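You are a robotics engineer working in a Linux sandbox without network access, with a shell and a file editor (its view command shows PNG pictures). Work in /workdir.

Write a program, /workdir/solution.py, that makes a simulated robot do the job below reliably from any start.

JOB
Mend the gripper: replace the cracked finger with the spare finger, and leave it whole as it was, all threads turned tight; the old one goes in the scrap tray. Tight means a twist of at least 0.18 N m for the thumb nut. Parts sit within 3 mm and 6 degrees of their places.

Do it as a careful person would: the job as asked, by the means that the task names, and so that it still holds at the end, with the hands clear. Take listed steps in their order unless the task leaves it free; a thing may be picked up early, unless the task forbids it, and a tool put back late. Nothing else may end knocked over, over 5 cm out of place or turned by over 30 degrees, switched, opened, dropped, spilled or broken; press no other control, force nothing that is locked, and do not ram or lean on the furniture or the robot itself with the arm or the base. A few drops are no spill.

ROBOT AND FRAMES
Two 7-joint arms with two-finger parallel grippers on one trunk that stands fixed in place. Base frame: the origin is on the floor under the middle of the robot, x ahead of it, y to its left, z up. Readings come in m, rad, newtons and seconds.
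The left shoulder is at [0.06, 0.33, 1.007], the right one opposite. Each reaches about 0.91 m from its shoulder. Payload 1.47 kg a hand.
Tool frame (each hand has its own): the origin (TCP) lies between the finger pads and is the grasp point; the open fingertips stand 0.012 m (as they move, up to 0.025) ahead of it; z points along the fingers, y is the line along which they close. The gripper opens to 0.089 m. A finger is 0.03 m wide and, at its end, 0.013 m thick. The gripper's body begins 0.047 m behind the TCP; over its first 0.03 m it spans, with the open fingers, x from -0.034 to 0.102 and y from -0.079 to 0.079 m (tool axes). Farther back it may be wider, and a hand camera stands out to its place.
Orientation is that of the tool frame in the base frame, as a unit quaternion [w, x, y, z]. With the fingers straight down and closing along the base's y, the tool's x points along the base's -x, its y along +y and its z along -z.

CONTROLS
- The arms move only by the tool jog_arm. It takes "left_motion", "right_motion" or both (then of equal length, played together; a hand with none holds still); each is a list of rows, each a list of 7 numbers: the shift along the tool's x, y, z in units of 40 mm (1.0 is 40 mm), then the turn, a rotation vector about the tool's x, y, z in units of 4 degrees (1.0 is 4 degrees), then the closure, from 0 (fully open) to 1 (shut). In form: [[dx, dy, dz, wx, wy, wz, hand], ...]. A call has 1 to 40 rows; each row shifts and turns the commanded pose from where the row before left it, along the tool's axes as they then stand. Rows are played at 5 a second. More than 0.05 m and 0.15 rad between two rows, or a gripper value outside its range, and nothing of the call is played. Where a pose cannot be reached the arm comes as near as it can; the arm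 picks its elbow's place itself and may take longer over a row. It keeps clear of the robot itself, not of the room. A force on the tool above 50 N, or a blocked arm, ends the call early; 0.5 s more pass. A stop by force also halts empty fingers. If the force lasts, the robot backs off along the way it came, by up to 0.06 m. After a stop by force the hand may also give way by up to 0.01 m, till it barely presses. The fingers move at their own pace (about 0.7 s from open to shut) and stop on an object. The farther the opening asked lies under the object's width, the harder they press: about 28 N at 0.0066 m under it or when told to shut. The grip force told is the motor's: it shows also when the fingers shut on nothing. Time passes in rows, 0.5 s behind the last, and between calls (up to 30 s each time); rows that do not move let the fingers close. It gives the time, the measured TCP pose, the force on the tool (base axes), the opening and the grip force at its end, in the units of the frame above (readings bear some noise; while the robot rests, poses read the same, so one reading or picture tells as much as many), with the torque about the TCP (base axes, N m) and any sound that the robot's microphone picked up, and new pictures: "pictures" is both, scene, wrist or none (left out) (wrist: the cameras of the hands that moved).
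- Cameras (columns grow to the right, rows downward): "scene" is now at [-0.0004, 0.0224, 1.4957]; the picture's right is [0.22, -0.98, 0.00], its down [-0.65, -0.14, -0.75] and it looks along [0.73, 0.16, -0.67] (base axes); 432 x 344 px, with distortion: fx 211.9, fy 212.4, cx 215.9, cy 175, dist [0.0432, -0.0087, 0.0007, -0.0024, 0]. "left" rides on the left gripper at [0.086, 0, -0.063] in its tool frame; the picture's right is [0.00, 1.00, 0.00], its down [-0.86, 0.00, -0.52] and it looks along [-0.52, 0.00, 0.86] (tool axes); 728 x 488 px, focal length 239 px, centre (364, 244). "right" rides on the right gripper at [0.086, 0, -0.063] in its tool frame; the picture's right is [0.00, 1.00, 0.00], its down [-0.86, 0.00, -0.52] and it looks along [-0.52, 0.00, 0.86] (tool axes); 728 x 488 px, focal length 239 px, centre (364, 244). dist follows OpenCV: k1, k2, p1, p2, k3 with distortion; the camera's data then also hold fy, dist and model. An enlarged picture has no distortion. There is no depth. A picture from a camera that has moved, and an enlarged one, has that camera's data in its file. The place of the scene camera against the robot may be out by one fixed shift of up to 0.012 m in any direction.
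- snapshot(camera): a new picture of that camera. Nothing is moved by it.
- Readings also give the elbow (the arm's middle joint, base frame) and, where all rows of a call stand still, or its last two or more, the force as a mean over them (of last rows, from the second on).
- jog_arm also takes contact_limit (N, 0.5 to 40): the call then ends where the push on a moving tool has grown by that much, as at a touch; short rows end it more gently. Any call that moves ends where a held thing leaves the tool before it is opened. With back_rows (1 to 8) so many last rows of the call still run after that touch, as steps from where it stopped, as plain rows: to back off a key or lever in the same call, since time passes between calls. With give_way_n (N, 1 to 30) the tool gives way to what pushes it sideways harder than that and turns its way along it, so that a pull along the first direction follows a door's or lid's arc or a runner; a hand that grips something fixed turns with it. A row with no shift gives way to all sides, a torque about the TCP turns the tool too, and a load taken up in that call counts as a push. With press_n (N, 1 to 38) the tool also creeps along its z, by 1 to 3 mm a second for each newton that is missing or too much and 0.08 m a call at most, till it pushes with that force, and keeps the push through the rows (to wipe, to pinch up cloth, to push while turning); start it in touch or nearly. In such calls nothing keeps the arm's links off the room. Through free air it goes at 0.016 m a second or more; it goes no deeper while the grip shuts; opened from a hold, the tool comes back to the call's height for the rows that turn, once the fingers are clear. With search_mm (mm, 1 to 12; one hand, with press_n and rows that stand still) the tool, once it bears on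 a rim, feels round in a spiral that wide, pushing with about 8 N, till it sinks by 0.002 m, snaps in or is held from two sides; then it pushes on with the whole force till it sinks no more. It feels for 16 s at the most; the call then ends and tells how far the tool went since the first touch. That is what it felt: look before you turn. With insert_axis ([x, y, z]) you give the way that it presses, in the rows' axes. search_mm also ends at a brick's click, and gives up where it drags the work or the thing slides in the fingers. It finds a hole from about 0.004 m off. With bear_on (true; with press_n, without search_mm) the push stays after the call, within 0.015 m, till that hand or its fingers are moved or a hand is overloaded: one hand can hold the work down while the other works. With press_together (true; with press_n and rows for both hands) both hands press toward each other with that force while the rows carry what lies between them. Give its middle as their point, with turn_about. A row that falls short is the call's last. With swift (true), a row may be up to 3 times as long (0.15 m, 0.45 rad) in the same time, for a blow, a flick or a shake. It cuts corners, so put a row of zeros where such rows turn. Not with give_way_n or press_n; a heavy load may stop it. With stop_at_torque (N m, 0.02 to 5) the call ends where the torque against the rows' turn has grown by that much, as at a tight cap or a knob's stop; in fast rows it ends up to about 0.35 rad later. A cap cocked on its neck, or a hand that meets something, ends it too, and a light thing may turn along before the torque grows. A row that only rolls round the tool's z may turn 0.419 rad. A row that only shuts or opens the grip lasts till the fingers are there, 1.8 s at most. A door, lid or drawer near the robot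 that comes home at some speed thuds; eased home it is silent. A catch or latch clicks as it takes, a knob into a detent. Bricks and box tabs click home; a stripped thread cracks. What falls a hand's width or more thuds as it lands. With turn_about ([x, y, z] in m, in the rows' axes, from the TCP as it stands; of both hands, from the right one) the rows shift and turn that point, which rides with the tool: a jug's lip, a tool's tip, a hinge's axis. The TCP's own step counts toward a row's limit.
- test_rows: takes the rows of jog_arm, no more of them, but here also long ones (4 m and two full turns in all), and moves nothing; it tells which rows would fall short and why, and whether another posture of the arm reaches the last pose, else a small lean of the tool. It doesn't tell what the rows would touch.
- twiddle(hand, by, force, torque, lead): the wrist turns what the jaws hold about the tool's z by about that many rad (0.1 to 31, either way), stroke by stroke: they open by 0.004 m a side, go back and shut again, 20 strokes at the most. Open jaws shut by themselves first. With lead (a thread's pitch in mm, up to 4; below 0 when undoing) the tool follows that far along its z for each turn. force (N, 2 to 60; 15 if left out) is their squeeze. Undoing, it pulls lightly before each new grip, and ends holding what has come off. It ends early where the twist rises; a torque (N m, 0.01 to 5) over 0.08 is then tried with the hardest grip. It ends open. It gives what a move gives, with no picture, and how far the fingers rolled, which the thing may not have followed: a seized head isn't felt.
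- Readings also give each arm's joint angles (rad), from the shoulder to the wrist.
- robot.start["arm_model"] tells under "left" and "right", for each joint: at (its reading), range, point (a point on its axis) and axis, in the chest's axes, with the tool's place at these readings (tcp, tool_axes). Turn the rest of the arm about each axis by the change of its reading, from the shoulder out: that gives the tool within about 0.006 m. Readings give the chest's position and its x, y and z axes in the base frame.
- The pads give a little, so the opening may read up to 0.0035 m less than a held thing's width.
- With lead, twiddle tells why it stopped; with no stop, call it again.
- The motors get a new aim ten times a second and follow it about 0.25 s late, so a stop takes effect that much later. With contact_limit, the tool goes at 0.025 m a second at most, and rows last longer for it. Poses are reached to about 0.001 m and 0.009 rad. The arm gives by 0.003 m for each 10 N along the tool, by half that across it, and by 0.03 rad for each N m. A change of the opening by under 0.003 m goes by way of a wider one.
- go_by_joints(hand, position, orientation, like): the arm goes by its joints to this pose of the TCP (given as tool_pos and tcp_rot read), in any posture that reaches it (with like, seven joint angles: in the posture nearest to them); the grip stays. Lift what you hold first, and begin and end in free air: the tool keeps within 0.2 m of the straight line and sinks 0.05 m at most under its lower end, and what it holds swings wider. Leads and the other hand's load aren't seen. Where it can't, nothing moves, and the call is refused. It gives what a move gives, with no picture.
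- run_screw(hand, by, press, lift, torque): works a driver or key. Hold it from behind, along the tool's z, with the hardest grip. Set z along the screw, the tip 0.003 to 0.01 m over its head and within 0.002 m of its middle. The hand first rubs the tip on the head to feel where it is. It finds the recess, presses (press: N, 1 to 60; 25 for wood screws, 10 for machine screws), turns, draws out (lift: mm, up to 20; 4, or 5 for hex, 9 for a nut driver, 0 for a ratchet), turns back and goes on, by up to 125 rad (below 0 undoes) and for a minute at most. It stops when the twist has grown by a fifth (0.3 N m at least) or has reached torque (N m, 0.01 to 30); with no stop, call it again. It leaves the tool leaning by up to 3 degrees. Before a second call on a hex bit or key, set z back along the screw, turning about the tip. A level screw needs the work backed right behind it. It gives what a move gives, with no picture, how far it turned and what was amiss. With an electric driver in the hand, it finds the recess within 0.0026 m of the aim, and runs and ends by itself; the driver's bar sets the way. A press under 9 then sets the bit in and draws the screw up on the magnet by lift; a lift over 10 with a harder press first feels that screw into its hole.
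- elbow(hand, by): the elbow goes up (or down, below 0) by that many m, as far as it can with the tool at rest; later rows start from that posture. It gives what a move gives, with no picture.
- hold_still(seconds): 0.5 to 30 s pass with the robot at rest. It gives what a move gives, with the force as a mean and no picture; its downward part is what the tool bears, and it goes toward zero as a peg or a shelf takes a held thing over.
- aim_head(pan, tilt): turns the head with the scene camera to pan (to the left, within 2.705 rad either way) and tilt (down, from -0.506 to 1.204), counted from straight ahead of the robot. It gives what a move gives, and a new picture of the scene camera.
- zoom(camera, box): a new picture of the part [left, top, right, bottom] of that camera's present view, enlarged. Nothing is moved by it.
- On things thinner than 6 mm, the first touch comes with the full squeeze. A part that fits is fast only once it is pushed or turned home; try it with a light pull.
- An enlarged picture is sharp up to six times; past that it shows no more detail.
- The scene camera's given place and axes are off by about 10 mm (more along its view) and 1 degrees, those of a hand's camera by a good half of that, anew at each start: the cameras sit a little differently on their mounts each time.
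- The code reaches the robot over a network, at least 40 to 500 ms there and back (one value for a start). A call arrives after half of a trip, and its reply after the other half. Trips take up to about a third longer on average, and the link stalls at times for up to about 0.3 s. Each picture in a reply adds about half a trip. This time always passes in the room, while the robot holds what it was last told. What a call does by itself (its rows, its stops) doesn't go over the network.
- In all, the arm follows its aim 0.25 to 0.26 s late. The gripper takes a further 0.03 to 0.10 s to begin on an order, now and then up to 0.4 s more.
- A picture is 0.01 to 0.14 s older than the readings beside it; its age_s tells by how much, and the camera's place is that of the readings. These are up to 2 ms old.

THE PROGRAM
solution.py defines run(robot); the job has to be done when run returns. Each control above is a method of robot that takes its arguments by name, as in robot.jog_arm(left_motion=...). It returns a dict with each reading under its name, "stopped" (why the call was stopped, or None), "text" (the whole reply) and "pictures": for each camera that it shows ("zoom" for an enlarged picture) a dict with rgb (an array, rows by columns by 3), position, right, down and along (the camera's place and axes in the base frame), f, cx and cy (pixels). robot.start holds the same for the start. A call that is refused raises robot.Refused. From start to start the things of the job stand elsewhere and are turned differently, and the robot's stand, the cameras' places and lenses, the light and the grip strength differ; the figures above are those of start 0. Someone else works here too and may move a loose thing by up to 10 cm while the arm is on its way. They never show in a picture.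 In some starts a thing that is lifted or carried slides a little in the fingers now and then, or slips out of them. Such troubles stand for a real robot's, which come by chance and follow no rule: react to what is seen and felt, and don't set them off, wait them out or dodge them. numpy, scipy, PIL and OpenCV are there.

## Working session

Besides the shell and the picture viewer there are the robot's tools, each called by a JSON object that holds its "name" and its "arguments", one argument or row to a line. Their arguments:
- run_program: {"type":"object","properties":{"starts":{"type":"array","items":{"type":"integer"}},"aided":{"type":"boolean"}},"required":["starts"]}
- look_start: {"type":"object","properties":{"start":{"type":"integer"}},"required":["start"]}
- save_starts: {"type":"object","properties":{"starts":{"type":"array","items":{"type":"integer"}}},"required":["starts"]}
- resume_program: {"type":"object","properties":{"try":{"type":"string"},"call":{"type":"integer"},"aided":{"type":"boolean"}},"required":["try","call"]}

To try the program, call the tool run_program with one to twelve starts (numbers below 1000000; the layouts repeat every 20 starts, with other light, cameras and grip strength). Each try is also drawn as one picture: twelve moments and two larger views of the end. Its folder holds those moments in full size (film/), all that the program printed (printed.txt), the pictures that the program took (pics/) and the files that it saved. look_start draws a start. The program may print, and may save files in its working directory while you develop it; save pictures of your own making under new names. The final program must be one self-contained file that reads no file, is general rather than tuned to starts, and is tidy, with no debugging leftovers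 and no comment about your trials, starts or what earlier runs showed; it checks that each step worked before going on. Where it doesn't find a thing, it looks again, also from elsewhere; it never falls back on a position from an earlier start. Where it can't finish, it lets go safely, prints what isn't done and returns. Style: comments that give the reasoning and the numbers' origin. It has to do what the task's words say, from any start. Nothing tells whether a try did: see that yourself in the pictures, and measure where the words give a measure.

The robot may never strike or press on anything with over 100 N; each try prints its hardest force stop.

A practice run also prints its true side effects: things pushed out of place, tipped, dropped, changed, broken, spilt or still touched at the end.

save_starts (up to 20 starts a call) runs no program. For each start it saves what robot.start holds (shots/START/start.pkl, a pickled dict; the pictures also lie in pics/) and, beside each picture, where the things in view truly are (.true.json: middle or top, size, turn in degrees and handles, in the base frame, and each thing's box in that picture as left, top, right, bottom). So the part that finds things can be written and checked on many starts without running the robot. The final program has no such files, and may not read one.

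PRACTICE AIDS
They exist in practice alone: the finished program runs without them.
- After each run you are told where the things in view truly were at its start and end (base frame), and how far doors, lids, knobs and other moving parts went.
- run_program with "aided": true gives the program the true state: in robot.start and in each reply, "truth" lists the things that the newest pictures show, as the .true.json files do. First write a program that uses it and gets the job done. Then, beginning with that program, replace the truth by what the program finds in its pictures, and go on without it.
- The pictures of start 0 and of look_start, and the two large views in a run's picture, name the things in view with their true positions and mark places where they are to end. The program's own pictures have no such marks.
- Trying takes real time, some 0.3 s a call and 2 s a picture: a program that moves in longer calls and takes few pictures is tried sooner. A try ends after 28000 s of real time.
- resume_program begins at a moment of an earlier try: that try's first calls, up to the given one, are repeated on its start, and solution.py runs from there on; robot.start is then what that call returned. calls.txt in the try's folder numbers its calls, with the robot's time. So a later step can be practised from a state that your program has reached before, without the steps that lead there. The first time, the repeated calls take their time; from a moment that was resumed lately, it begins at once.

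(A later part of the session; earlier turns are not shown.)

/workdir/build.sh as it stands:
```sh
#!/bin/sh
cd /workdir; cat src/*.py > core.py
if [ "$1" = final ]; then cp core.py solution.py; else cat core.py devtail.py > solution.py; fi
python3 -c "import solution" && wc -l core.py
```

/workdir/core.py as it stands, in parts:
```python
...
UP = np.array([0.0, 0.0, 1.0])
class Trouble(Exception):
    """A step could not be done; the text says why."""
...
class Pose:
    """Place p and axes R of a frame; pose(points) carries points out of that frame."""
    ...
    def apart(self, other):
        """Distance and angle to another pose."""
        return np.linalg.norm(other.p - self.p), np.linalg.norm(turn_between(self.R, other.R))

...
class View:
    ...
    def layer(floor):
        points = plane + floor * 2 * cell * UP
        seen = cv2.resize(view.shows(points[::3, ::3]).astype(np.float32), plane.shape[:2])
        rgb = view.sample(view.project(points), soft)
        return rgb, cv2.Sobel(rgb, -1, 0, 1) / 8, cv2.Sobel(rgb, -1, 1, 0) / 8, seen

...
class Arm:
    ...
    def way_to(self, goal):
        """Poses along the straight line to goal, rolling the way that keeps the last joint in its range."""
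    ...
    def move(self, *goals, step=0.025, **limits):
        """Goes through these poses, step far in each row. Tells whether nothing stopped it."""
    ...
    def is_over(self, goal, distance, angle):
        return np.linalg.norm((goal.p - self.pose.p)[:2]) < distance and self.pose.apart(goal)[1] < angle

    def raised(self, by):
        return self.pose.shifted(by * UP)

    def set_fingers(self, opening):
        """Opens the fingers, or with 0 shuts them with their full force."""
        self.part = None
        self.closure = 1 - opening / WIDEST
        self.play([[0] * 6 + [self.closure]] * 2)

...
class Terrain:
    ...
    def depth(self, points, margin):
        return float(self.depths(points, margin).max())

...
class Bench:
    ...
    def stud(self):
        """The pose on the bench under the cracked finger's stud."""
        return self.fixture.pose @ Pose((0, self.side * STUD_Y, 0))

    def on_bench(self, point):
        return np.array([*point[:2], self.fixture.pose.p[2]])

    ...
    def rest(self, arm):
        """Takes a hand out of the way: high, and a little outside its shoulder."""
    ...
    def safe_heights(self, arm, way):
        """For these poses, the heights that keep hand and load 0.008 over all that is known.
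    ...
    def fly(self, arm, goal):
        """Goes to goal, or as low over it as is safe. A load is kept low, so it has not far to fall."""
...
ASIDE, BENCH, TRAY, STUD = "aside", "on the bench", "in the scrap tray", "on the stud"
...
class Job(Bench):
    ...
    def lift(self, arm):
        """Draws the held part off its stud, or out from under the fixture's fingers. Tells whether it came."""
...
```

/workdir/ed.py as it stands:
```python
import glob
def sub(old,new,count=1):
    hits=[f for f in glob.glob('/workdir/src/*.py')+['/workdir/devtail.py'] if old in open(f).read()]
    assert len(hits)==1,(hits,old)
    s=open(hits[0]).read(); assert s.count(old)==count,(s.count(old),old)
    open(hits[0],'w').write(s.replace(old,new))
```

```bash
cd /workdir && python3 - <<'E'
from ed import sub
sub('''        self.resting = False

    def read(self''','''        self.resting = False
        self.missed = []  # tool poses that did not work out

    def read(self''')
sub('''        return 40 * max(0.0, 0.02 - slack) + 0.05 * heading ** 2
''','''        misses = sum(distance < 0.05 and angle < 0.3 for distance, angle in map(pose.apart, self.missed))
        return 40 * max(0.0, 0.02 - slack) + 0.05 * heading ** 2 + 1.6 * misses
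''')
sub('''        """A cost that keeps planned poses off the arm's limits; infinite beyond them."""''',
'''        """A cost that keeps planned poses off the arm's limits and off what has failed; infinite beyond the limits."""''')
sub('''    def feel(self, *goals):''','''    def unwind(self, goal):
        """Takes the posture with the elbow straight up: over many moves the joints drift toward their ends."""
        x, y, z, w = Rotation.from_matrix(goal.R).as_quat().tolist()
        self.read(self.robot.go_by_joints(hand=self.side, position=goal.p.tolist(), orientation=[w, x, y, z],
                                          like=[-0.2, -0.5, 0.0, 2.3, 0.0, 1.4, 0.0]))

    def feel(self, *goals):''')
sub('''                arm.move(*arm.way_to(goal)[1:])
            arm.resting = True
''','''                arm.move(*arm.way_to(goal)[1:])
            if arm.pose.apart(goal)[0] < 0.1:  # by its joints the arm needs free air
                arm.unwind(goal)
            arm.resting = True
''')
sub('''        """Goes to goal, or as low over it as is safe. A load is kept low, so it has not far to fall."""
        way = arm.way_to(goal)
        way = [Pose([*pose.p[:2], height if arm.part else max(height, pose.p[2])], pose.R)
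               for pose, height in zip(way, self.safe_heights(arm, way))]
        if not arm.move(*way, *[goal] * bool(goal.p[2] > way[-1].p[2])):
            arm.feel(arm.raised(0.02))
            raise Trouble(f"the {arm.side} arm was stopped on its way")
''','''        """Goes to goal, or as low over it as is safe. A load is kept low, so it has not far to fall.

        Tells whether the arm could reach that far.
        """
        way = arm.way_to(goal)
        way = [Pose([*pose.p[:2], height if arm.part else max(height, pose.p[2])], pose.R)
               for pose, height in zip(way, self.safe_heights(arm, way))]
        if not arm.move(*way, *[goal] * bool(goal.p[2] > way[-1].p[2])):
            arm.feel(arm.raised(0.02))
            raise Trouble(f"the {arm.side} arm was stopped on its way")
        return arm.is_over(goal, 0.012, 0.08)
''')
sub('''            arm.set_fingers(opening)
        self.fly(arm, goal)
''','''            arm.set_fingers(opening)
        if not self.fly(arm, goal):
            arm.missed.append(goal)
            self.rest(arm)
            self.fly(arm, goal)
''')
sub('''                arm.move(arm.raised(start.p[2] - arm.pose.p[2]))
                return None''','''                arm.missed.append(tool)
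                arm.move(arm.raised(start.p[2] - arm.pose.p[2]))
                return None''')
sub('''            arm.feel(tool)
        arm.set_fingers(opening)
''','''            arm.feel(tool)
        arm.missed.append(tool)
        arm.set_fingers(opening)
''')
sub('''                    break
                self.lift(arm)
                continue''','''                    break
                if goal != STUD:
                    arm.missed.append(tool)
                self.lift(arm)
                continue''')
sub("len(points) / 2))  # what is hidden","len(points) / 2) + 1e-6)  # what is hidden")
sub("            hits = hits + maps(floor, kind)","            hits += maps(floor, kind)")
sub("            visible = visible + layer(floor)","            visible += layer(floor)")
sub("        hits = visible = 0\n","        hits, visible = np.zeros((2, count, count), np.float32)\n")
sub('''    """The heights of all that stands on the bench: a map in the fixture's frame, with cells of 1 mm."""
''','''    """The heights of all that stands on the bench: a map in the fixture's frame, with cells of 1 mm.

    The bench and the loose parts are put 0.003 low: by so much a part's measured height may be out.
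    """
''')
sub('''np.abs(y) < 0.25).astype(np.float32)
        solids = [self.to_frame(thing.pose(list(itertools.product(*corners.T))))
''','''np.abs(y) < 0.25).astype(np.float32) - 0.003
        solids = [self.to_frame(thing.pose(list(itertools.product(*corners.T)))) - 0.003 * bool(thing.grips) * UP
''')
sub('''        """A cost for how close the points come to anything; infinite within the least margin.

        The 0.003 allows for the error of measured heights.
        """''','''        """A cost for how close the points come to anything; infinite within the least margin."""''')
sub("if self.depth(points, margin) > 0.003]","if self.depth(points, margin) > 0.0003]")
sub("heights.append(pose.p[2] + rise + 0.008)","heights.append(pose.p[2] + rise + 0.009)")
sub("keep hand and load 0.008 over all","keep hand and load 0.009 over all")
sub('''        floor = middle + rise * UP if rise < 0.006 else self.on_bench(middle)
''','''        floor = middle + rise * UP if self.stud.p[2] - middle[2] < rise < 0.006 else self.on_bench(middle)
''')
E
./build.sh; grep -n 'crowding\|\.depth' src/6* src/7* | cut -c1-170
```

```text
1523 core.py
src/60_bench.py:88:            rise = max(terrain.depth(pose(body), 0.012), self.fixture.pose.p[2] + unseen - pose(body)[:, 2].min())
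src/60_bench.py:130:        pose, _ = cheapest(poses, lambda pose: arm.strain(pose) + terrain.crowding(pose(hand_body(WIDEST)), (0.02,)))
src/60_bench.py:172:        frame, rise = level(middle, pose.yaw), self.terrain(but=part).depth(middle[None], 0)
src/70_job.py:105:                cost += terrain.crowding(place(part.body), (0.004, 0.008, 0.014) if goal == TRAY else (0.02, 0.03, 0.045))
src/70_job.py:106:            return cost + terrain.crowding(tool(hand[hand[:, 2] < 0.015] if goal == STUD else hand)) if cost < np.inf else cost
src/70_job.py:118:            return cheapest(options, lambda opening: terrain.crowding(tool(hand_body(round(opening, 3)))))
src/70_job.py:139:            cost = sum(np.mean(terrain.depths(body + far * shift, margin) > 0.005) * weight
src/70_job.py:185:        drag, _ = cheapest(self.drags(part, terrain), lambda drag: terrain.crowding(
src/70_job.py:206:        if terrain.depth(body, 0.004) > 0.035:
src/70_job.py:209:            shift, _ = cheapest(shifts, lambda shift: terrain.crowding(both + shift, (0.006,)))
src/70_job.py:276:            return part.pose.tilt < 0.1 and self.parking(but=part).crowding(body, (0.01,)) == 0
```

```bash
cd /workdir && ls && wc -l src/* && cat build.sh && cat src/10_geometry.py src/20_shapes.py
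```

```text
ba.pkl
ba.py
build.sh
core.py
core_b.py
core_old.py
devtail.py
droplib.py
ed.py
exp_drop.py
exp_noise.py
exp_nut.py
exp_post.py
exp_seat.py
exp_spots.py
fing.py
fitlib.py
geom.py
lib0.py
mont.py
p.sh
pics
runs
shots
solution.py
src
src_old
start0
summ.py
sweep.py
t1.py
t10.pkl
t10.py
t11.pkl
t11.py
t12.pkl
t12.py
t13.py
t14.py
t15.py
t16.py
t17.py
t18.py
t2.py
t3.py
t4.py
t5.py
t6.py
t7.py
t8.py
t9.py
v
vis0.py
  109 src/10_geometry.py
  245 src/20_shapes.py
  164 src/30_edges.py
   82 src/35_search.py
  166 src/40_arm.py
   53 src/50_terrain.py
  299 src/60_bench.py
  405 src/70_job.py
 1523 total
#!/bin/sh
cd /workdir; cat src/*.py > core.py
if [ "$1" = final ]; then cp core.py solution.py; else cat core.py devtail.py > solution.py; fi
python3 -c "import solution" && wc -l core.py
"""Mends the gripper on the bench: the cracked finger comes off, the spare finger goes on.

The order is the leaflet's: thumb nut off, collar off, cracked finger into the scrap tray,
spare finger over stud and dowel, collar on, thumb nut on and tight.

Things are found by sliding their known outline over a picture and are then measured by
fitting it to the edges of an enlarged one. Every part is looked at just before it is
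gripped, again in the hand before it is set down, and once more when it has been let go,
so a part that was moved, has slid or has dropped is simply found and fetched again.
Lengths are in m, angles in rad, forces in N.
"""
import functools
import itertools

import cv2
import numpy as np
from scipy import ndimage
from scipy.spatial.transform import Rotation

UP = np.array([0.0, 0.0, 1.0])


class Trouble(Exception):
    """A step could not be done; the text says why."""


class Slipped(Exception):
    """The held part has left the fingers of this arm."""

    def __init__(self, arm):
        super().__init__(f"the {arm.part.name} slipped out")
        self.arm, arm.part = arm, None


# ---------------------------------------------------------------- poses

def rot(vector):
    return cv2.Rodrigues(np.array(vector, float))[0]


def unit(vector):
    return np.asarray(vector) / (np.linalg.norm(vector) + 1e-12)


def wrap(angle):
    return (angle + np.pi) % (2 * np.pi) - np.pi


def turn_between(start, end):
    """The rotation vector, in the axes start, that turns them into the axes end."""
    return Rotation.from_matrix(start.T @ end).as_rotvec()


def swing(start, end):
    """The shortest rotation vector that turns one direction into another."""
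    axis = np.cross(start, end)
    return unit(axis) * np.arctan2(np.linalg.norm(axis), np.dot(start, end))


class Pose:
    """Place p and axes R of a frame; pose(points) carries points out of that frame."""

    def __init__(self, p, R=None):
        self.p = np.array(p, float)
        self.R = np.eye(3) if R is None else np.array(R, float)

    def __call__(self, points):
        return np.asarray(points, float) @ self.R.T + self.p

    def __matmul__(self, other):
        return Pose(self(other.p), self.R @ other.R)

    def inverse(self):
        return Pose(-self.R.T @ self.p, self.R.T)

    def shifted(self, by):
        return Pose(self.p + by, self.R)

    def nudged(self, step):
        """Shifted by step[:3] and turned by step[3:], both in the frame's own axes."""
        return self @ Pose(step[:3], rot(step[3:]))

    def apart(self, other):
        """Distance and angle to another pose."""
        return np.linalg.norm(other.p - self.p), np.linalg.norm(turn_between(self.R, other.R))

    @property
    def yaw(self):
        return float(np.arctan2(self.R[1, 0], self.R[0, 0]))

    @property
    def tilt(self):
        """How far z is from pointing up: 0 for a part that lies upright."""
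        return float(np.arccos(np.clip(self.R[2, 2], -1, 1)))

    @property
    def slant(self):
        """How far z is from pointing down: 0 for a hand with its fingers straight down."""
        return np.pi - self.tilt


def level(p, yaw=0.0):
    """The pose of a thing that lies flat."""
    return Pose(p, rot(yaw * UP))


def downward(p, yaw, lean=0.0):
    """A tool that points down, its camera's side toward yaw; lean swings the fingers to that side."""
    return Pose(p, rot(yaw * UP) @ np.diag([1.0, -1.0, -1.0]) @ rot([0, lean, 0]))


# ---------------------------------------------------------------- shapes
# The sizes are those of the gripper on the bench and of its parts, measured in pictures.
# An outline is a list of edge samples. Each is four vectors: its place, its direction, and two
# normals that must both face the camera for the edge to show (zeros: it always shows).

ALWAYS = np.zeros(3)


def edge(points, directions, first=ALWAYS, second=ALWAYS):
    return np.stack(np.broadcast_arrays(points, directions, first, second), axis=1)


def crease(points, directions, first, second):
    """An edge between two faces with these normals: it shows when either of them does."""
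    return np.vstack([edge(points, directions, first), edge(points, directions, -first, second)])


def line(start, end, gap):
    """Points and direction of a straight edge."""
    span = np.subtract(end, start)
    return np.linspace(start, end, max(2, round(np.linalg.norm(span) / gap))), unit(span)


def spokes(count, first=0.0):
    angle = (np.arange(count) + first) * 2 * np.pi / count
    return np.column_stack([np.cos(angle), np.sin(angle), np.zeros(count)])


def circle(centre, radius, count):
    """Points and directions of a level circle."""
    return centre + radius * spokes(count), np.cross(UP, spokes(count))


def oblong(centre, half_x, half_y, corner, gap):
    """The four sides of a level rectangle, without its corners."""
    sides = []
    for sign in (-1, 1):
        sides += [edge(*line((corner - half_x, sign * half_y, 0), (half_x - corner, sign * half_y, 0), gap)),
                  edge(*line((sign * half_x, corner - half_y, 0), (sign * half_x, half_y - corner, 0), gap))]
    return carried(np.vstack(sides), Pose(centre))


def drum(radius, low, high):
    """The edges of an upright cylinder: two chamfered rims, and the flanks where it turns from view."""
    edges = [crease(*circle(z * UP, radius - 0.00035, 56), face, spokes(56)) for z, face in ((low, -UP), (high, UP))]
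    for z, side in itertools.product(np.arange(low + 0.0015, high - 0.001, 0.0015), (-0.5, 0.5)):
        edges.append(edge(z * UP + radius * spokes(36), UP, spokes(36, side), -spokes(36, -side)))
    return np.vstack(edges)


def block(corners, gaps):
    """The edges of a box; gaps is their samples' spacing along x, y and z (None: those do not show)."""
    axes, edges = np.eye(3), []
    for k, i, j in ((0, 2, 1), (1, 2, 0), (2, 1, 0)):
        for a, b in itertools.product((0, 1), (0, 1)) if gaps[k] else ():
            ends = corners + np.outer((0.002, -0.002), axes[k])
            ends[:, i], ends[:, j] = corners[a, i], corners[b, j]
            edges.append(crease(*line(*ends, gaps[k]), (2 * a - 1) * axes[i], (2 * b - 1) * axes[j]))
    return np.vstack(edges)


def carried(outline, pose):
    outline = outline @ pose.R.T
    outline[:, 0] += pose.p
    return outline


def facing(outline, eye):
    """The samples of an outline that its own body does not hide from this point."""
    return outline[np.all(np.einsum("nkj,nj->nk", outline[:, 2:], eye - outline[:, 0]) >= 0, axis=1)]


def box(x, y, z):
    """A box from three ranges, as its lowest and its highest corner."""
    return np.sort([x, y, z]).T


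def lattice(corners, gap):
    """Points that fill a box."""
    ticks = [np.linspace(low, high, 1 + int(np.ceil((high - low) / gap))) for low, high in corners.T]
    return np.stack(np.meshgrid(*ticks), axis=-1).reshape(-1, 3)


class Thing:
    """A thing's form in its own frame (origin on its underside, z up) and where it was last seen.

    spots are points that show its colour, boxes the room it takes. grips are the points at which
    it may be gripped, each with its width there. rests are the tilts about x at which it can lie.
    """

    def __init__(self, name, outline, spots, boxes, grips=(), rests=(0.0,), is_round=False):
        self.name, self.outline, self.spots, self.boxes = name, outline, spots, boxes
        self.grips, self.rests, self.round = grips, rests, is_round
        self.height = max(corners[1, 2] for corners in boxes)
        self.body = outline[:, 0] if is_round else np.vstack([lattice(corners, 0.005) for corners in boxes])
        self.middle = (self.body.min(axis=0) + self.body.max(axis=0)) / 2
        self.pose = None

    def lying(self, R, point=np.zeros(3)):
        """The pose with these axes in which its middle is over the point and it touches that height."""
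        x, y, _ = R @ self.middle
        return Pose(point - (x, y, (self.body @ R[2]).min()), R)

    def edges(self, pose):
        """Its outline at this pose, less the edges along the ground: they drown in its shadow."""
        outline = carried(self.outline, pose)
        return outline[outline[:, 0, 2] > pose(self.body)[:, 2].min() + 0.0015]

    def attitudes(self, tilt):
        """All turns about the vertical at this tilt, so close that its ends move by 3 mm."""
        count = 1 if self.round and abs(np.sin(tilt)) < 0.1 else round(np.pi * np.ptp(self.body[:, 0]) / 0.003)
        return [self.lying(rot(yaw * UP) @ rot((tilt, 0, 0))) for yaw in np.arange(count) * 2 * np.pi / count]

    def settled(self, R):
        """The axes that it comes to rest with when let go with these."""
        up = R[2]
        side = unit(up * (self.round, 1, 0) + (0, 1e-9, 0))
        rest = max((np.sin(tilt) * side + np.cos(tilt) * UP for tilt in self.rests), key=lambda rest: rest @ up)
        return R @ rot(swing(rest, up))


def holes(x, radius, height, count):
    """The chamfers at both ends of a hole through a part."""
    return [edge(*circle((x, 0, z), radius, count), face) for z, face in ((0, -UP), (height, UP))]


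def ring(name, colour, radius, low, high, rests, hub=()):
    outline = np.vstack([drum(radius, low, high), *holes(0, 0.00415, high, 24), *hub])
    middle = (low + high) / 2 * UP
    spots = [(colour, point) for point in middle + 0.009 * spokes(8)]
    return Thing(name, outline, spots, [box((-radius, radius), (-radius, radius), (0, high))],
                 grips=[(middle, 2 * radius)], rests=rests, is_round=True)


def collar():
    return ring("collar", "grey", 0.01135, 0, 0.008, rests=(0, np.pi / 2))


def thumb_nut():
    """A knurled head on a hub. It can lie upright, on its head, on its side, or on both rims."""
    hub = [edge(*circle(np.zeros(3), 0.0081, 36), -UP)]
    return ring("thumb nut", "brass", 0.013, 0.006, 0.018, rests=(0, np.pi, np.pi / 2, 0.93), hub=hub)


def finger(name, colour):
    """A finger: the origin lies under the stud's hole, the padded tip at -x. Its two faces are alike.

    The first grip is close to its centre of mass, clear of the stud and of the black pads.
    """
    outline = [block(box((-0.0848, 0.0119), (-0.0099, 0.0099), (0.0002, 0.0118)), (0.003, 0.001, 0.001)),
               block(box((-0.083, -0.053), (-0.0129, 0.0129), (0.001, 0.011)), (0.003, None, None)),
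               *holes(0, 0.0043, 0.012, 20), *(carried(hole, Pose(0.001 * UP)) for hole in holes(-0.024, 0.00285, 0.01, 16))]
    spots = [(colour, (x, 0, 0.006)) for x in (0.007, -0.009, -0.015, -0.034, -0.042, -0.05, -0.065, -0.077)]
    boxes = [box((-0.052, 0.012), (-0.01, 0.01), (0, 0.012)), box((-0.085, -0.052), (-0.013, 0.013), (0, 0.012))]
    grips = [(np.array([x, 0, 0.006]), width) for x, width in ((-0.029, 0.020), (-0.068, 0.026), (-0.003, 0.020))]
    return Thing(name, np.vstack(outline), spots, boxes, grips, rests=(0, np.pi / 2))


def tray():
    """The scrap tray: the origin lies under its middle, the long sides run along x."""
    spots = [("red", (x, y, 0.016)) for x in (-0.06, -0.02, 0.02, 0.06) for y in (-0.04, 0, 0.04)]
    boxes = [box((-0.075, 0.075), (-0.055, 0.055), (0, 0.004))]
    for sign in (-1, 1):
        boxes += [box((sign * 0.069, sign * 0.075), (-0.055, 0.055), (0, 0.028)),
                  box((-0.075, 0.075), (sign * 0.049, sign * 0.055), (0, 0.028))]
    return Thing("scrap tray", oblong((0, 0, 0.0275), 0.074, 0.054, 0.012, 0.005), spots, boxes)


# The gripper to be mended is called the fixture here, to tell it from the robot's own. Its origin
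# lies on the bench midway between the two studs; x points from its fingers to its body.
STUD_Y = 0.036
FINGER_SEAT, COLLAR_SEAT, NUT_SEAT = 0.048, 0.060, 0.068  # the undersides of the parts on a stud
STUD_TOP = 0.076
THREAD = 0.006  # the nut's travel from tight to free
PITCH = 0.001   # M6


def fixture(sides):
    """The fixture with its finger, collar and nut on these sides (1: left, -1: right)."""
    outline = [oblong((0.06, 0, 0.0562), 0.0101, 0.0251, 0.001, 0.002)]  # the white label
    spots = []
    boxes = [box((-0.012, 0.132), (-0.085, 0.085), (0, 0.0075)),  # plate
             box((0.013, 0.03), (-0.056, 0.056), (0, 0.042)),     # rail
             box((0.03, 0.087), (-0.06, 0.06), (0, 0.056)),       # body
             box((0.087, 0.132), (-0.028, 0.028), (0, 0.066))]    # flange
    for sign in (-1, 1):
        y = sign * STUD_Y
        outline += [edge(*circle((0.073, sign * 0.045, 0.0706), 0.005, 16)),  # air fitting
                    edge(*circle((0, sign * 0.073, 0.01), 0.005, 12)),        # screw
                    edge(*line((-0.008, sign * 0.085, 0.0075), (0.06, sign * 0.085, 0.0075), 0.006)),
                    edge(*line((-0.012, sign * 0.06, 0.0075), (-0.012, sign * 0.082, 0.0075), 0.004))]
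        spots.append(("blue", (0.073, sign * 0.045, 0.0706)))
        boxes += [box((0.068, 0.078), (sign * 0.04, sign * 0.05), (0, 0.0706)),
                  box((-0.038, 0.03), (y - 0.0115, y + 0.0115), (0, FINGER_SEAT)),  # carrier
                  box((-0.003, 0.003), (y - 0.003, y + 0.003), (0, STUD_TOP))]
        if sign in sides:
            nut, bar = thumb_nut(), finger("", "")
            nut_top, bar_top = (facing(part.outline, 100 * UP) for part in (nut, bar))
            outline += [carried(nut_top[nut_top[:, 0, 2] > 0.017], Pose((0, y, NUT_SEAT))),
                        carried(bar_top[(bar_top[:, 0, 0] < -0.018) & (bar_top[:, 0, 2] > 0.01)][::2], Pose((0, y, FINGER_SEAT)))]
            spots += [("brass", point) for point in (0, y, NUT_SEAT + nut.height) + 0.008 * spokes(4)]
            boxes += [corners + (0, y, FINGER_SEAT) for corners in bar.boxes]
            boxes.append(box((-0.013, 0.013), (y - 0.013, y + 0.013), (COLLAR_SEAT, NUT_SEAT + nut.height)))
    return Thing("gripper", np.vstack(outline), spots, boxes)


# The robot's own hand, in its tool frame.
WIDEST = 0.0889
PALM = box((-0.04, 0.04), (-0.05, 0.05), (-0.15, -0.047))


def tip_reach(opening):
    """How far the fingertips stand ahead of the TCP: they swing forward as they close."""
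    return 0.025 - 0.0125 * np.clip((opening - 0.03) / 0.059, 0, 1) ** 2


def finger_boxes(opening):
    """The two fingers, each thin at its tip and wider at its links."""
    tip, half = tip_reach(opening), opening / 2
    return [box((-x, x), (sign * half, sign * (half + thick)), (tip - back, tip - front))
            for x, thick, front, back in ((0.016, 0.013, 0, 0.04), (0.018, 0.025, 0.037, 0.05), (0.02, 0.037, 0.047, 0.1))
            for sign in (-1, 1)]


@functools.lru_cache(maxsize=None)
def hand_body(opening):
    """Points of the fingers, the palm, the camera and the wrist."""
    camera = box((0.04, 0.104), (-0.026, 0.026), (-0.09, -0.047))
    wrist = box((-0.11, 0.06), (-0.06, 0.06), (-0.3, -0.19))
    return np.vstack([*(lattice(corners, 0.006) for corners in finger_boxes(opening)),
                      lattice(PALM, 0.012), lattice(camera, 0.012), lattice(wrist, 0.03)])


def pad_outline():
    """Edges of the fully open fingers that the hand's camera sees."""
    edges = []
    for sign in (-1, 1):
        inner, outer = sign * 0.0444, sign * 0.05155
        edges += [line((-0.010, inner, 0.01097), (0.011, inner, 0.01097), 0.001),
                  line((-0.0141, inner, -0.022), (-0.0141, inner, 0.007), 0.001),
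                  line((0.016, outer, -0.002), (0.016, outer, 0.010), 0.0006),
                  line((0.016, sign * 0.0479, 0.01019), (0.016, sign * 0.0514, 0.01019), 0.0005)]
    return np.vstack([edge(*piece) for piece in edges])
```

```bash
cd /workdir && cat src/30_edges.py src/35_search.py
```

```text
# ---------------------------------------------------------------- pictures

class View:
    """A picture, the pose of its camera (axes: right, down, along) and the boxes that may hide things."""

    def __init__(self, picture, camera=None, blockers=()):
        self.camera = camera or Pose(picture["position"], np.column_stack([picture[k] for k in ("right", "down", "along")]))
        self.blockers = list(blockers)
        self.rgb = np.asarray(picture["rgb"], np.float32)
        self.size = np.array(self.rgb.shape[1::-1])
        self.f, self.centre = float(picture["f"]), np.array([picture["cx"], picture["cy"]], float)
        if picture.get("dist") is not None:
            square = np.array([[self.f, 0, picture["cx"]], [0, self.f, picture["cy"]], [0, 0, 1]])
            lens = square + np.diag([0, picture.get("fy", self.f) - self.f, 0])
            self.rgb = cv2.undistort(self.rgb, lens, np.asarray(picture["dist"], float), None, square)

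    def project(self, points):
        local = (np.asarray(points) - self.camera.p) @ self.camera.R
        depth = np.where(local[..., 2:] > 0.01, local[..., 2:], 1e-6)
        return self.centre + self.f * local[..., :2] / depth

    def scale(self, point):
        """Pixels per m at this point."""
        return self.f / max(0.02, (point - self.camera.p) @ self.camera.R[:, 2])

    def sample(self, pixels, image=None):
        """The picture's values at these pixels (whose middles lie at 0.5)."""
        image = self.rgb if image is None else image
        flat = np.clip(pixels.reshape(-1, pixels.shape[-2], 2) - 0.5, -9, 9999).astype(np.float32)
        values = cv2.remap(image, flat, None, cv2.INTER_LINEAR, borderMode=cv2.BORDER_REPLICATE)
        return values.reshape(pixels.shape[:-1] + image.shape[2:])

    def shows(self, points):
        """Which points lie inside the picture and behind none of the blockers."""
        pixels = self.project(points)
        seen = np.all((pixels > 4) & (pixels < self.size - 4), axis=-1)
        for pose, boxes in self.blockers:
            eye = pose.inverse()(self.camera.p)
            ray = pose.inverse()(points) - eye
            ray = np.where(np.abs(ray) < 1e-9, 1e-9, ray)
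            end = 1 - 0.008 / np.linalg.norm(ray, axis=-1)  # a box does not hide what lies on its surface
            for low, high in boxes:
                first, second = (low - eye) / ray, (high - eye) / ray
                near, far = np.minimum(first, second).max(axis=-1), np.maximum(first, second).min(axis=-1)
                seen &= np.maximum(near, 0) > np.minimum(far, end)
        return seen

    def frame(self, points):
        """The box to enlarge so that it holds these points; past six times there is no more detail."""
        pixels = np.clip(self.project(points), 0, self.size)
        low, high = pixels.min(axis=0), pixels.max(axis=0)
        half = self.size / 2 * np.clip(((high - low) / self.size).max(), 1 / 6, 0.98)
        middle = np.clip((low + high) / 2, half, self.size - half)
        return [int(round(value)) for value in (*(middle - half), *(middle + half))]


def share_of(hits, visible, total):
    """The hits among what is visible; a thing that is over half hidden gains nothing by that."""
    return hits / np.maximum(visible, total / 2)


def edge_strength(slope):
    """Colour change per pixel, squashed to 0..1 so that faint and strong edges count alike."""
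    size = np.linalg.norm(slope, axis=-1)
    return size / (size + 6.0)


def across(view, outline):
    """Where the samples lie in the picture, and the unit vectors across the edge there."""
    pixels = view.project(outline[..., 0, :])
    along = view.project(outline[..., 0, :] + 1e-4 * outline[..., 1, :]) - pixels
    along /= np.linalg.norm(along, axis=-1, keepdims=True) + 1e-12
    return pixels, along[..., ::-1] * (-1, 1)


def best_match(view, outline, pose, doubt):
    """Of a grid of poses within doubt of this one, the one that lays the outline on the most edges.

    doubt holds three shifts and three turns. The grid is 1 mm fine; a wide one is done in rounds.
    """
    eye = pose.inverse()(view.camera.p)
    shown = facing(outline, eye)
    shown = shown[view.shows(pose(shown[:, 0]))]
    if len(shown) < 10:
        return pose
    shown = shown[::max(1, len(shown) // 100)]
    lever = np.r_[1, 1, 1, [np.linalg.norm(np.cross(axis, shown[:, 0]), axis=1).mean() for axis in np.eye(3)]]
    gap = 0.001
    while np.prod(2 * np.floor(doubt * lever / gap) + 1) > 12000:
        gap *= 1.2
    ticks = [np.arange(-count, count + 1) * gap / arm for count, arm in zip(np.floor(doubt * lever / gap), lever)]
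    shifts, turns = (np.array(list(itertools.product(*part))) for part in (ticks[:3], ticks[3:]))

    sigma = max(1.0, 0.6 * gap * view.scale(pose(shown[:, 0].mean(axis=0))))
    soft = cv2.GaussianBlur(view.rgb, (0, 0), sigma) * (sigma / 8)
    slopes = [cv2.Sobel(soft, -1, 1, 0), cv2.Sobel(soft, -1, 0, 1)]
    scores = []
    for turn in turns:
        turned = carried(shown, pose.nudged(np.r_[0, 0, 0, turn]))
        pixels = view.project(turned[:, 0] + (shifts @ pose.R.T)[:, None])
        normals = across(view, turned)[1]
        scores.append(edge_strength(sum(view.sample(pixels, slopes[k]) * normals[:, k:k + 1] for k in (0, 1))).mean(axis=1))
    turn, shift = np.unravel_index(np.argmax(scores), (len(turns), len(shifts)))
    best = pose.nudged(np.r_[shifts[shift], turns[turn]])
    return best if gap == 0.001 else best_match(view, outline, best, np.minimum(doubt, gap / lever) * (doubt * lever >= 0.001))


def nearest_edges(view, pixels, normals, reach):
    """Across each sample, the sharpest edge within reach, nearer ones preferred: its offset and weight.

    Taking the broad slope off the fine one keeps soft shadows from passing for edges.
    """
    offsets = np.arange(-np.ceil(reach) - 10, np.ceil(reach) + 10.1, 0.5)
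    middles = pixels[:, None] + offsets[:, None] * normals[:, None]
    profile = np.mean([view.sample(middles + side * normals[:, None, ::-1] * (1, -1)) for side in (-2, 0, 2)], axis=0)
    fine, broad = (2 * ndimage.gaussian_filter1d(profile, sigma, axis=1, order=1) for sigma in (1.8, 8))
    sharp = np.linalg.norm(fine, axis=-1) - np.linalg.norm(broad, axis=-1) > 1.3  # colour steps per pixel; noise has 1
    strength = edge_strength(fine)
    left, mid, right = strength[:, :-2], strength[:, 1:-1], strength[:, 2:]
    nearness = (1 - 0.6 * (offsets[1:-1] / reach) ** 2) * (np.abs(offsets[1:-1]) <= reach)
    merit = mid * nearness * ((mid >= left) & (mid > right) & sharp[:, 1:-1])
    rows, peak = np.arange(len(pixels)), merit.argmax(axis=1)
    left, mid, right = left[rows, peak], mid[rows, peak], right[rows, peak]
    found = merit[rows, peak] > 0
    return offsets[peak + 1] + 0.25 * found * (right - left) / np.maximum(2 * mid - left - right, 1e-6), found * mid


def fit_outline(view, outline, pose, doubt):
    """Finds the outline within doubt of this pose and draws it onto the edges of the picture.

    Returns the pose and the share of the visible outline that lies within 0.25 mm of an edge. It is
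    taken in the direction that fits worst, as any two parallel edges would fit most of a finger.
    """
    doubt = np.asarray(doubt, float)
    pose = best_match(view, outline, pose, doubt)
    free = np.flatnonzero(doubt)
    prior = np.diag((2 / doubt[free]) ** 2)
    step = np.zeros(6)
    for span in (0.0015, 0.001, 0.0007, 0.0005):
        now = pose.nudged(step)
        shown = facing(outline, now.inverse()(view.camera.p))
        part = shown[view.shows(now(shown[:, 0]))]
        if len(part) < 0.2 * len(shown):
            return now, 0.0
        pixels, normals = across(view, carried(part, now))
        scale = view.scale(now(part[:, 0].mean(axis=0)))
        reach, tolerance = max(2.0, span * scale), max(0.6, 0.00025 * scale)
        error, strength = nearest_edges(view, pixels, normals, reach)

        # Robust least squares in the free dimensions, with the doubt as a prior.
        slopes = np.column_stack([
            ((view.project(pose.nudged(step + 1e-5 * np.eye(6)[k])(part[:, 0])) - pixels) * normals).sum(axis=1) / 1e-5
            for k in free])
        change = np.zeros(len(free))
        for width in np.geomspace(reach, 0.6 * tolerance, 8):
            weighted = slopes.T * strength / (1 + ((error - slopes @ change) / width) ** 2) ** 2 / tolerance ** 2
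            change = np.linalg.solve(weighted @ slopes + prior, weighted @ error - prior @ step[free])
        step[free] += change
    hits = (strength > 0) & (np.abs(error - slopes @ change) < tolerance)
    weights = (normals @ spokes(16)[:8, :2].T) ** 2 + 0.1
    worst = (hits @ weights / weights.sum(axis=0)).min()
    return pose.nudged(step), share_of(worst * len(part), len(part), len(shown))


# Hue in degrees: unlike brightness it hardly changes with the light or a camera's colour cast.
HUES = {"red": (-25, 8), "orange": (9, 32), "brass": (30, 64), "blue": (195, 245)}


def has_colour(rgb, colour):
    hue, saturation, value = np.moveaxis(cv2.cvtColor(rgb / np.float32(255), cv2.COLOR_RGB2HSV), -1, 0)
    if colour == "grey":
        return (saturation < 0.4) & (value > 0.15)
    low, high = HUES[colour]
    return (saturation > 0.35) & ((hue - low) % 360 < high - low)


def colour_fit(view, spots, pose):
    """The share of these spots that show their colour."""
    points = pose([point for _, point in spots])
    rgb, seen = view.sample(view.project(points)[None]), view.shows(points)
    hits = [has_colour(rgb, colour)[0, k] for k, (colour, _) in enumerate(spots)]
    return share_of((seen & hits).sum(), seen.sum(), len(spots))


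def sweep(view, thing, attitudes, centre, reach, cell=0.0015):
    """Slides the thing, in each of these attitudes, over the level square that reaches this far round centre.

    The picture is redrawn as seen from above, once for each height at which the thing has edges.
    A pose scores by the edges that run the outline's way, times the share of spots with the right
    colour. Yields the best poses, each 0.02 or more from the last ones, with their scores from 0 to 1.
    """
    rim = int(np.hypot(*attitudes[0](thing.outline[:, 0])[:, :2].T).max() / cell) + 2
    count = 2 * round(reach / cell) + 1
    ticks = (np.arange(count + 2 * rim) - rim - count // 2) * cell
    plane = np.stack(np.meshgrid(ticks, ticks, [0.0], indexing="ij"), axis=-1)[:, :, 0] + centre
    soft = cv2.GaussianBlur(view.rgb, (0, 0), max(0.5, 0.4 * cell * view.scale(centre)))
    eye = view.camera.p - centre

    @functools.lru_cache(maxsize=None)
    def layer(floor):
        points = plane + floor * 2 * cell * UP
        seen = cv2.resize(view.shows(points[::3, ::3]).astype(np.float32), plane.shape[:2])
        rgb = view.sample(view.project(points), soft)
        return rgb, cv2.Sobel(rgb, -1, 0, 1) / 8, cv2.Sobel(rgb, -1, 1, 0) / 8, seen

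    @functools.lru_cache(maxsize=None)
    def edges(floor, eighth):
        _, slope_x, slope_y, seen = layer(floor)
        cos, sin = np.float32(np.cos(eighth * np.pi / 8)), np.float32(np.sin(eighth * np.pi / 8))
        crosswise, lengthwise = (np.linalg.norm(slope, axis=-1)
                                 for slope in (cos * slope_y - sin * slope_x, cos * slope_x + sin * slope_y))
        return cv2.blur(edge_strength(np.maximum(crosswise - 2 * lengthwise, 0)[..., None]) * seen, (2, 2))

    @functools.lru_cache(maxsize=None)
    def colours(floor, colour):
        rgb, _, _, seen = layer(floor)
        return cv2.dilate(has_colour(rgb, colour).astype(np.float32), np.ones((3, 3))) * seen

    def share(maps, points, kinds):
        """For every place of the thing, the mean of these maps at its points."""
        hits, visible = np.zeros((2, count, count), np.float32)
        for (i, j, floor), kind in zip(np.round(points / (cell, cell, 2 * cell)).astype(int) + (rim, rim, 0), kinds):
            hits += maps(floor, kind)[i:i + count, j:j + count]
            visible += layer(floor)[3][i:i + count, j:j + count]
        return hits / np.sqrt(len(points) * np.maximum(visible, len(points) / 2) + 1e-6)  # what is hidden counts half

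    best, which = np.zeros((count, count), np.float32), np.zeros((count, count), int)
    for index, attitude in enumerate(attitudes):
        scores = share(colours, attitude([point for _, point in thing.spots]), [colour for colour, _ in thing.spots])
        if scores.max() < 0.3:
            continue
        outline = facing(thing.edges(attitude), eye)
        outline = outline[::max(1, len(outline) // 60)]
        x, y, _ = (outline[:, 1] - np.outer(outline[:, 1, 2], eye / eye[2])).T  # directions as they look from above
        eighths = np.round(np.arctan2(y, x) * 8 / np.pi).astype(int) % 8
        lengthwise = np.abs(np.cos(np.arctan2(y, x) - attitude.yaw)) > 0.8
        for group in (lengthwise, ~lengthwise):
            scores *= np.sqrt(share(edges, outline[group, 0], eighths[group]).clip(0))
        which[scores > best] = index
        best = np.maximum(best, scores)
    while True:
        i, j = np.unravel_index(best.argmax(), best.shape)
        yield attitudes[which[i, j]].shifted(plane[i + rim, j + rim]), float(best[i, j])
        cv2.circle(best, (int(j), int(i)), round(0.02 / cell), 0, -1)
```

```bash
cd /workdir && cat src/40_arm.py src/50_terrain.py
```

```text
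# ---------------------------------------------------------------- an arm

ROW_SHIFT, ROW_TURN = 0.04, np.radians(4)  # the units of a row of jog_arm
TOUCH = 6.0          # a push that counts as a touch: well over the noise of the force reading
MAX_HEADING = 2.35   # see Arm.heading; the last joint ends at 3.05 and the elbow gives way before that
FREE_SLANT = 0.5     # the hand can lean this far to any side,
MAX_SLANT = 1.05     # and this far with its fingers away from the shoulder; then its palm is near the bench


class Arm:
    """One arm with its gripper and its camera."""

    def __init__(self, robot, side):
        self.robot, self.side = robot, side
        self.sign = 1 if side == "left" else -1
        self.shoulder = np.array([0.06, self.sign * 0.33, 1.007])
        self.read(robot.start)
        self.wide = View(robot.start["pictures"][side])  # kept for the lens's data
        self.mount = self.pose.inverse() @ self.wide.camera
        self.calibrated = False
        self.closure = 1 - min(1.0, self.opening / WIDEST)
        self.part = None  # what the hand holds,
        self.hold = None  # and that part's pose in the tool frame
        self.resting = False
        self.missed = []  # tool poses that did not work out

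    def read(self, reply):
        w, x, y, z = reply[self.side + "_tcp_rot"]
        self.pose = Pose(reply[self.side + "_tool_pos"], Rotation.from_quat([x, y, z, w]).as_matrix())
        self.opening = reply[self.side + "_width"]
        self.wrist = self.sign * reply[self.side + "_joint angles"][6]
        return reply

    def bearing(self, point):
        x, y, _ = point - self.shoulder
        return np.arctan2(y, x)

    def heading(self, pose):
        """Where the camera's side points, counted from straight away from the shoulder.

        With the tool pointing down this is nearly the angle of the last joint.
        """
        return wrap(pose.yaw - self.bearing(pose.p))

    def slack(self, pose):
        """How much farther the arm could stretch at this pose; below 0 it is out of reach.

        From the arm's model: the wrist lies 0.247 behind the TCP and 0.076 off the tool's axis,
        at most 0.649 from the shoulder. Close under the shoulder the arm is in its own way.
        """
        x, y, z = pose.inverse()(self.shoulder)
        stretch = np.hypot(np.hypot(x, y) - 0.076, z + 0.247)
        return min(0.649 - stretch, stretch - 0.15)

    def strain(self, pose):
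        """A cost that keeps planned poses off the arm's limits and off what has failed; infinite beyond the limits."""
        slack, heading = self.slack(pose), abs(self.heading(pose))
        outward = abs(wrap(np.arctan2(pose.R[1, 2], pose.R[0, 2]) - self.bearing(pose.p))) < 0.9
        if slack < 0.002 or heading > MAX_HEADING or (pose.slant > FREE_SLANT + 0.01 and not outward):
            return np.inf
        misses = sum(distance < 0.05 and angle < 0.3 for distance, angle in map(pose.apart, self.missed))
        return 40 * max(0.0, 0.02 - slack) + 0.05 * heading ** 2 + 1.6 * misses

    def way_to(self, goal):
        """Poses along the straight line to goal, rolling the way that keeps the last joint in its range."""
        start = self.pose
        heading = self.wrist + wrap(self.heading(start) - self.wrist)
        roll = self.heading(goal) - heading + wrap(self.bearing(goal.p) - self.bearing(start.p))
        rest = turn_between(rot(roll * UP) @ start.R, goal.R)
        count = 1 + int(max(start.apart(goal)[0] / 0.02, abs(roll) / 0.12, np.linalg.norm(rest) / 0.08))
        return [Pose(start.p + share * (goal.p - start.p), rot(share * roll * UP) @ start.R @ rot(share * rest))
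                for share in np.linspace(0, 1, count + 1)]

    def move(self, *goals, step=0.025, **limits):
        """Goes through these poses, step far in each row. Tells whether nothing stopped it."""
        rows, now = [], self.pose
        for goal in goals:
            distance, angle = now.apart(goal)
            count = 1 + int(max(distance / step, angle / 0.14))
            shift, turn = (goal.p - now.p) / count, turn_between(now.R, goal.R) / count
            rows += [[*(now.R @ rot(k * turn)).T @ shift / ROW_SHIFT, *turn / ROW_TURN, self.closure] for k in range(count)]
            now = goal
        self.resting = False
        return all(self.play(rows[first:first + 40], **limits) for first in range(0, len(rows), 40))

    def play(self, rows, **limits):
        rows = np.array(rows, float).tolist()
        reply = self.read(self.robot.jog_arm(**{self.side + "_motion": rows}, pictures="none", **limits))
        if self.part and reply["stopped"]:
            self.read(self.robot.hold_still(seconds=0.5))  # empty fingers need a moment to shut
        if self.part and self.opening < 0.007:  # less than any side of any part
            raise Slipped(self)
        return not reply["stopped"]

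    def unwind(self, goal):
        """Takes the posture with the elbow straight up: over many moves the joints drift toward their ends."""
        x, y, z, w = Rotation.from_matrix(goal.R).as_quat().tolist()
        self.read(self.robot.go_by_joints(hand=self.side, position=goal.p.tolist(), orientation=[w, x, y, z],
                                          like=[-0.2, -0.5, 0.0, 2.3, 0.0, 1.4, 0.0]))

    def feel(self, *goals):
        """Goes slowly and ends at a touch. At 2 mm a row the late stop adds less than 10 N."""
        return self.move(*goals, step=0.002, contact_limit=TOUCH)

    def lower(self, goal):
        """Feels its way over the goal and down to it."""
        return self.feel(Pose([*goal.p[:2], self.pose.p[2]], goal.R), goal)

    def wiggle_down(self):
        """Feels round for the hole with the held part and pushes it home."""
        self.play([[0] * 6 + [self.closure]] * 3, press_n=12, search_mm=2, insert_axis=(-self.pose.R[2]).tolist())

    def is_over(self, goal, distance, angle):
        return np.linalg.norm((goal.p - self.pose.p)[:2]) < distance and self.pose.apart(goal)[1] < angle

    def raised(self, by):
        return self.pose.shifted(by * UP)

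    def set_fingers(self, opening):
        """Opens the fingers, or with 0 shuts them with their full force."""
        self.part = None
        self.closure = 1 - opening / WIDEST
        self.play([[0] * 6 + [self.closure]] * 2)

    def grip(self, part, hold, width):
        """Shuts the fingers. Tells whether they stopped on something as wide as the part; the pads give a little."""
        self.set_fingers(0)
        if abs(self.opening - width + 0.001) < 0.004:
            self.part, self.hold = part, hold
        return self.part is not None

    def twiddle(self, by, torque):
        """Turns what lies between the fingers along its thread; above 0 tightens. Returns why it stopped."""
        lead = float(np.copysign(1000 * PITCH, by))
        reply = self.read(self.robot.twiddle(hand=self.side, by=float(by), lead=lead, torque=torque))
        self.closure = 1 - min(1.0, self.opening / WIDEST)
        return reply["stopped"] or ""

    def look(self, points=None, blockers=()):
        """A picture from the hand's camera: all of it, or enlarged on these points."""
        self.wide.camera = self.pose @ self.mount
        if points is None:
            picture = self.robot.snapshot(camera=self.side)["pictures"][self.side]
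        else:
            picture = self.robot.zoom(camera=self.side, box=self.wide.frame(points))["pictures"]["zoom"]
        return View(picture, self.wide.camera, [(self.pose, [PALM, *finger_boxes(self.opening)]), *blockers])

    def calibrate(self):
        """The camera sits some mm off its given place; the open fingers in its picture tell by how much."""
        if self.calibrated:
            return
        if self.opening < WIDEST - 0.001:
            self.set_fingers(WIDEST)
        outline = pad_outline()
        view = self.look(self.pose(padded(outline[:, 0], 0.013)))
        view.blockers = []
        fingers, share = fit_outline(view, outline, self.pose, [0.013] * 3 + [0.012] * 3)
        if share > 0.7:
            self.mount, self.calibrated = fingers.inverse() @ view.camera, True


def padded(points, by):
    """The points, each shifted this far both ways along each axis."""
    return (points[:, None] + by * np.vstack([np.eye(3), -np.eye(3)])).reshape(-1, 3)


# ---------------------------------------------------------------- what is in the way

class Terrain:
    """The heights of all that stands on the bench: a map in the fixture's frame, with cells of 1 mm.

    The bench and the loose parts are put 0.003 low: by so much a part's measured height may be out.
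    """

    MIDDLE = np.array([400, 700])

    def __init__(self, frame, things):
        self.to_frame = frame.inverse()
        x, y = ((np.arange(2 * half) - half) / 1000 for half in self.MIDDLE)
        # The leaflet stands behind the fixture, 0.15 or more from the studs, and leans back.
        self.heights = np.outer(np.clip((x - 0.15) / 0.3, 0, 0.3), np.abs(y) < 0.25).astype(np.float32) - 0.003
        solids = [self.to_frame(thing.pose(list(itertools.product(*corners.T)))) - 0.003 * bool(thing.grips) * UP
                  for thing in things for corners in thing.boxes]
        for corners in sorted(solids, key=lambda corners: corners[:, 2].max()):
            cv2.fillConvexPoly(self.heights, cv2.convexHull(self.cells(corners)[:, ::-1].copy()), corners[:, 2].max())
        self.widened = {}

    def cells(self, local):
        return np.clip(np.round(1000 * local[:, :2]) + self.MIDDLE, 0, 2 * self.MIDDLE - 1).astype(np.int32)

    def depths(self, points, margin):
        """How far each point must rise to be above all that lies within margin of it sideways."""
        if margin not in self.widened:
            size = 2 * round(1000 * margin) + 1
            self.widened[margin] = cv2.dilate(self.heights, np.ones((size, size)))
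        local = self.to_frame(points)
        return self.widened[margin][tuple(self.cells(local).T)] - local[:, 2]

    def depth(self, points, margin):
        return float(self.depths(points, margin).max())

    def crowding(self, points, margins=(0.001, 0.004, 0.01)):
        """A cost for how close the points come to anything; infinite within the least margin."""
        costs = [cost for margin, cost in zip(margins, (np.inf, 0.8, 0.25)) if self.depth(points, margin) > 0.0003]
        return max(costs, default=0.0)


def cheapest(options, extra_cost):
    """The best of these (cost, option) pairs and its cost, with the dearer extra_cost reckoned only as needed."""
    best, best_cost = None, np.inf
    for cost, option in sorted(options, key=lambda pair: pair[0]):
        if cost >= best_cost:
            break
        cost += extra_cost(option)
        if cost < best_cost:
            best, best_cost = option, cost
    return best, best_cost
```

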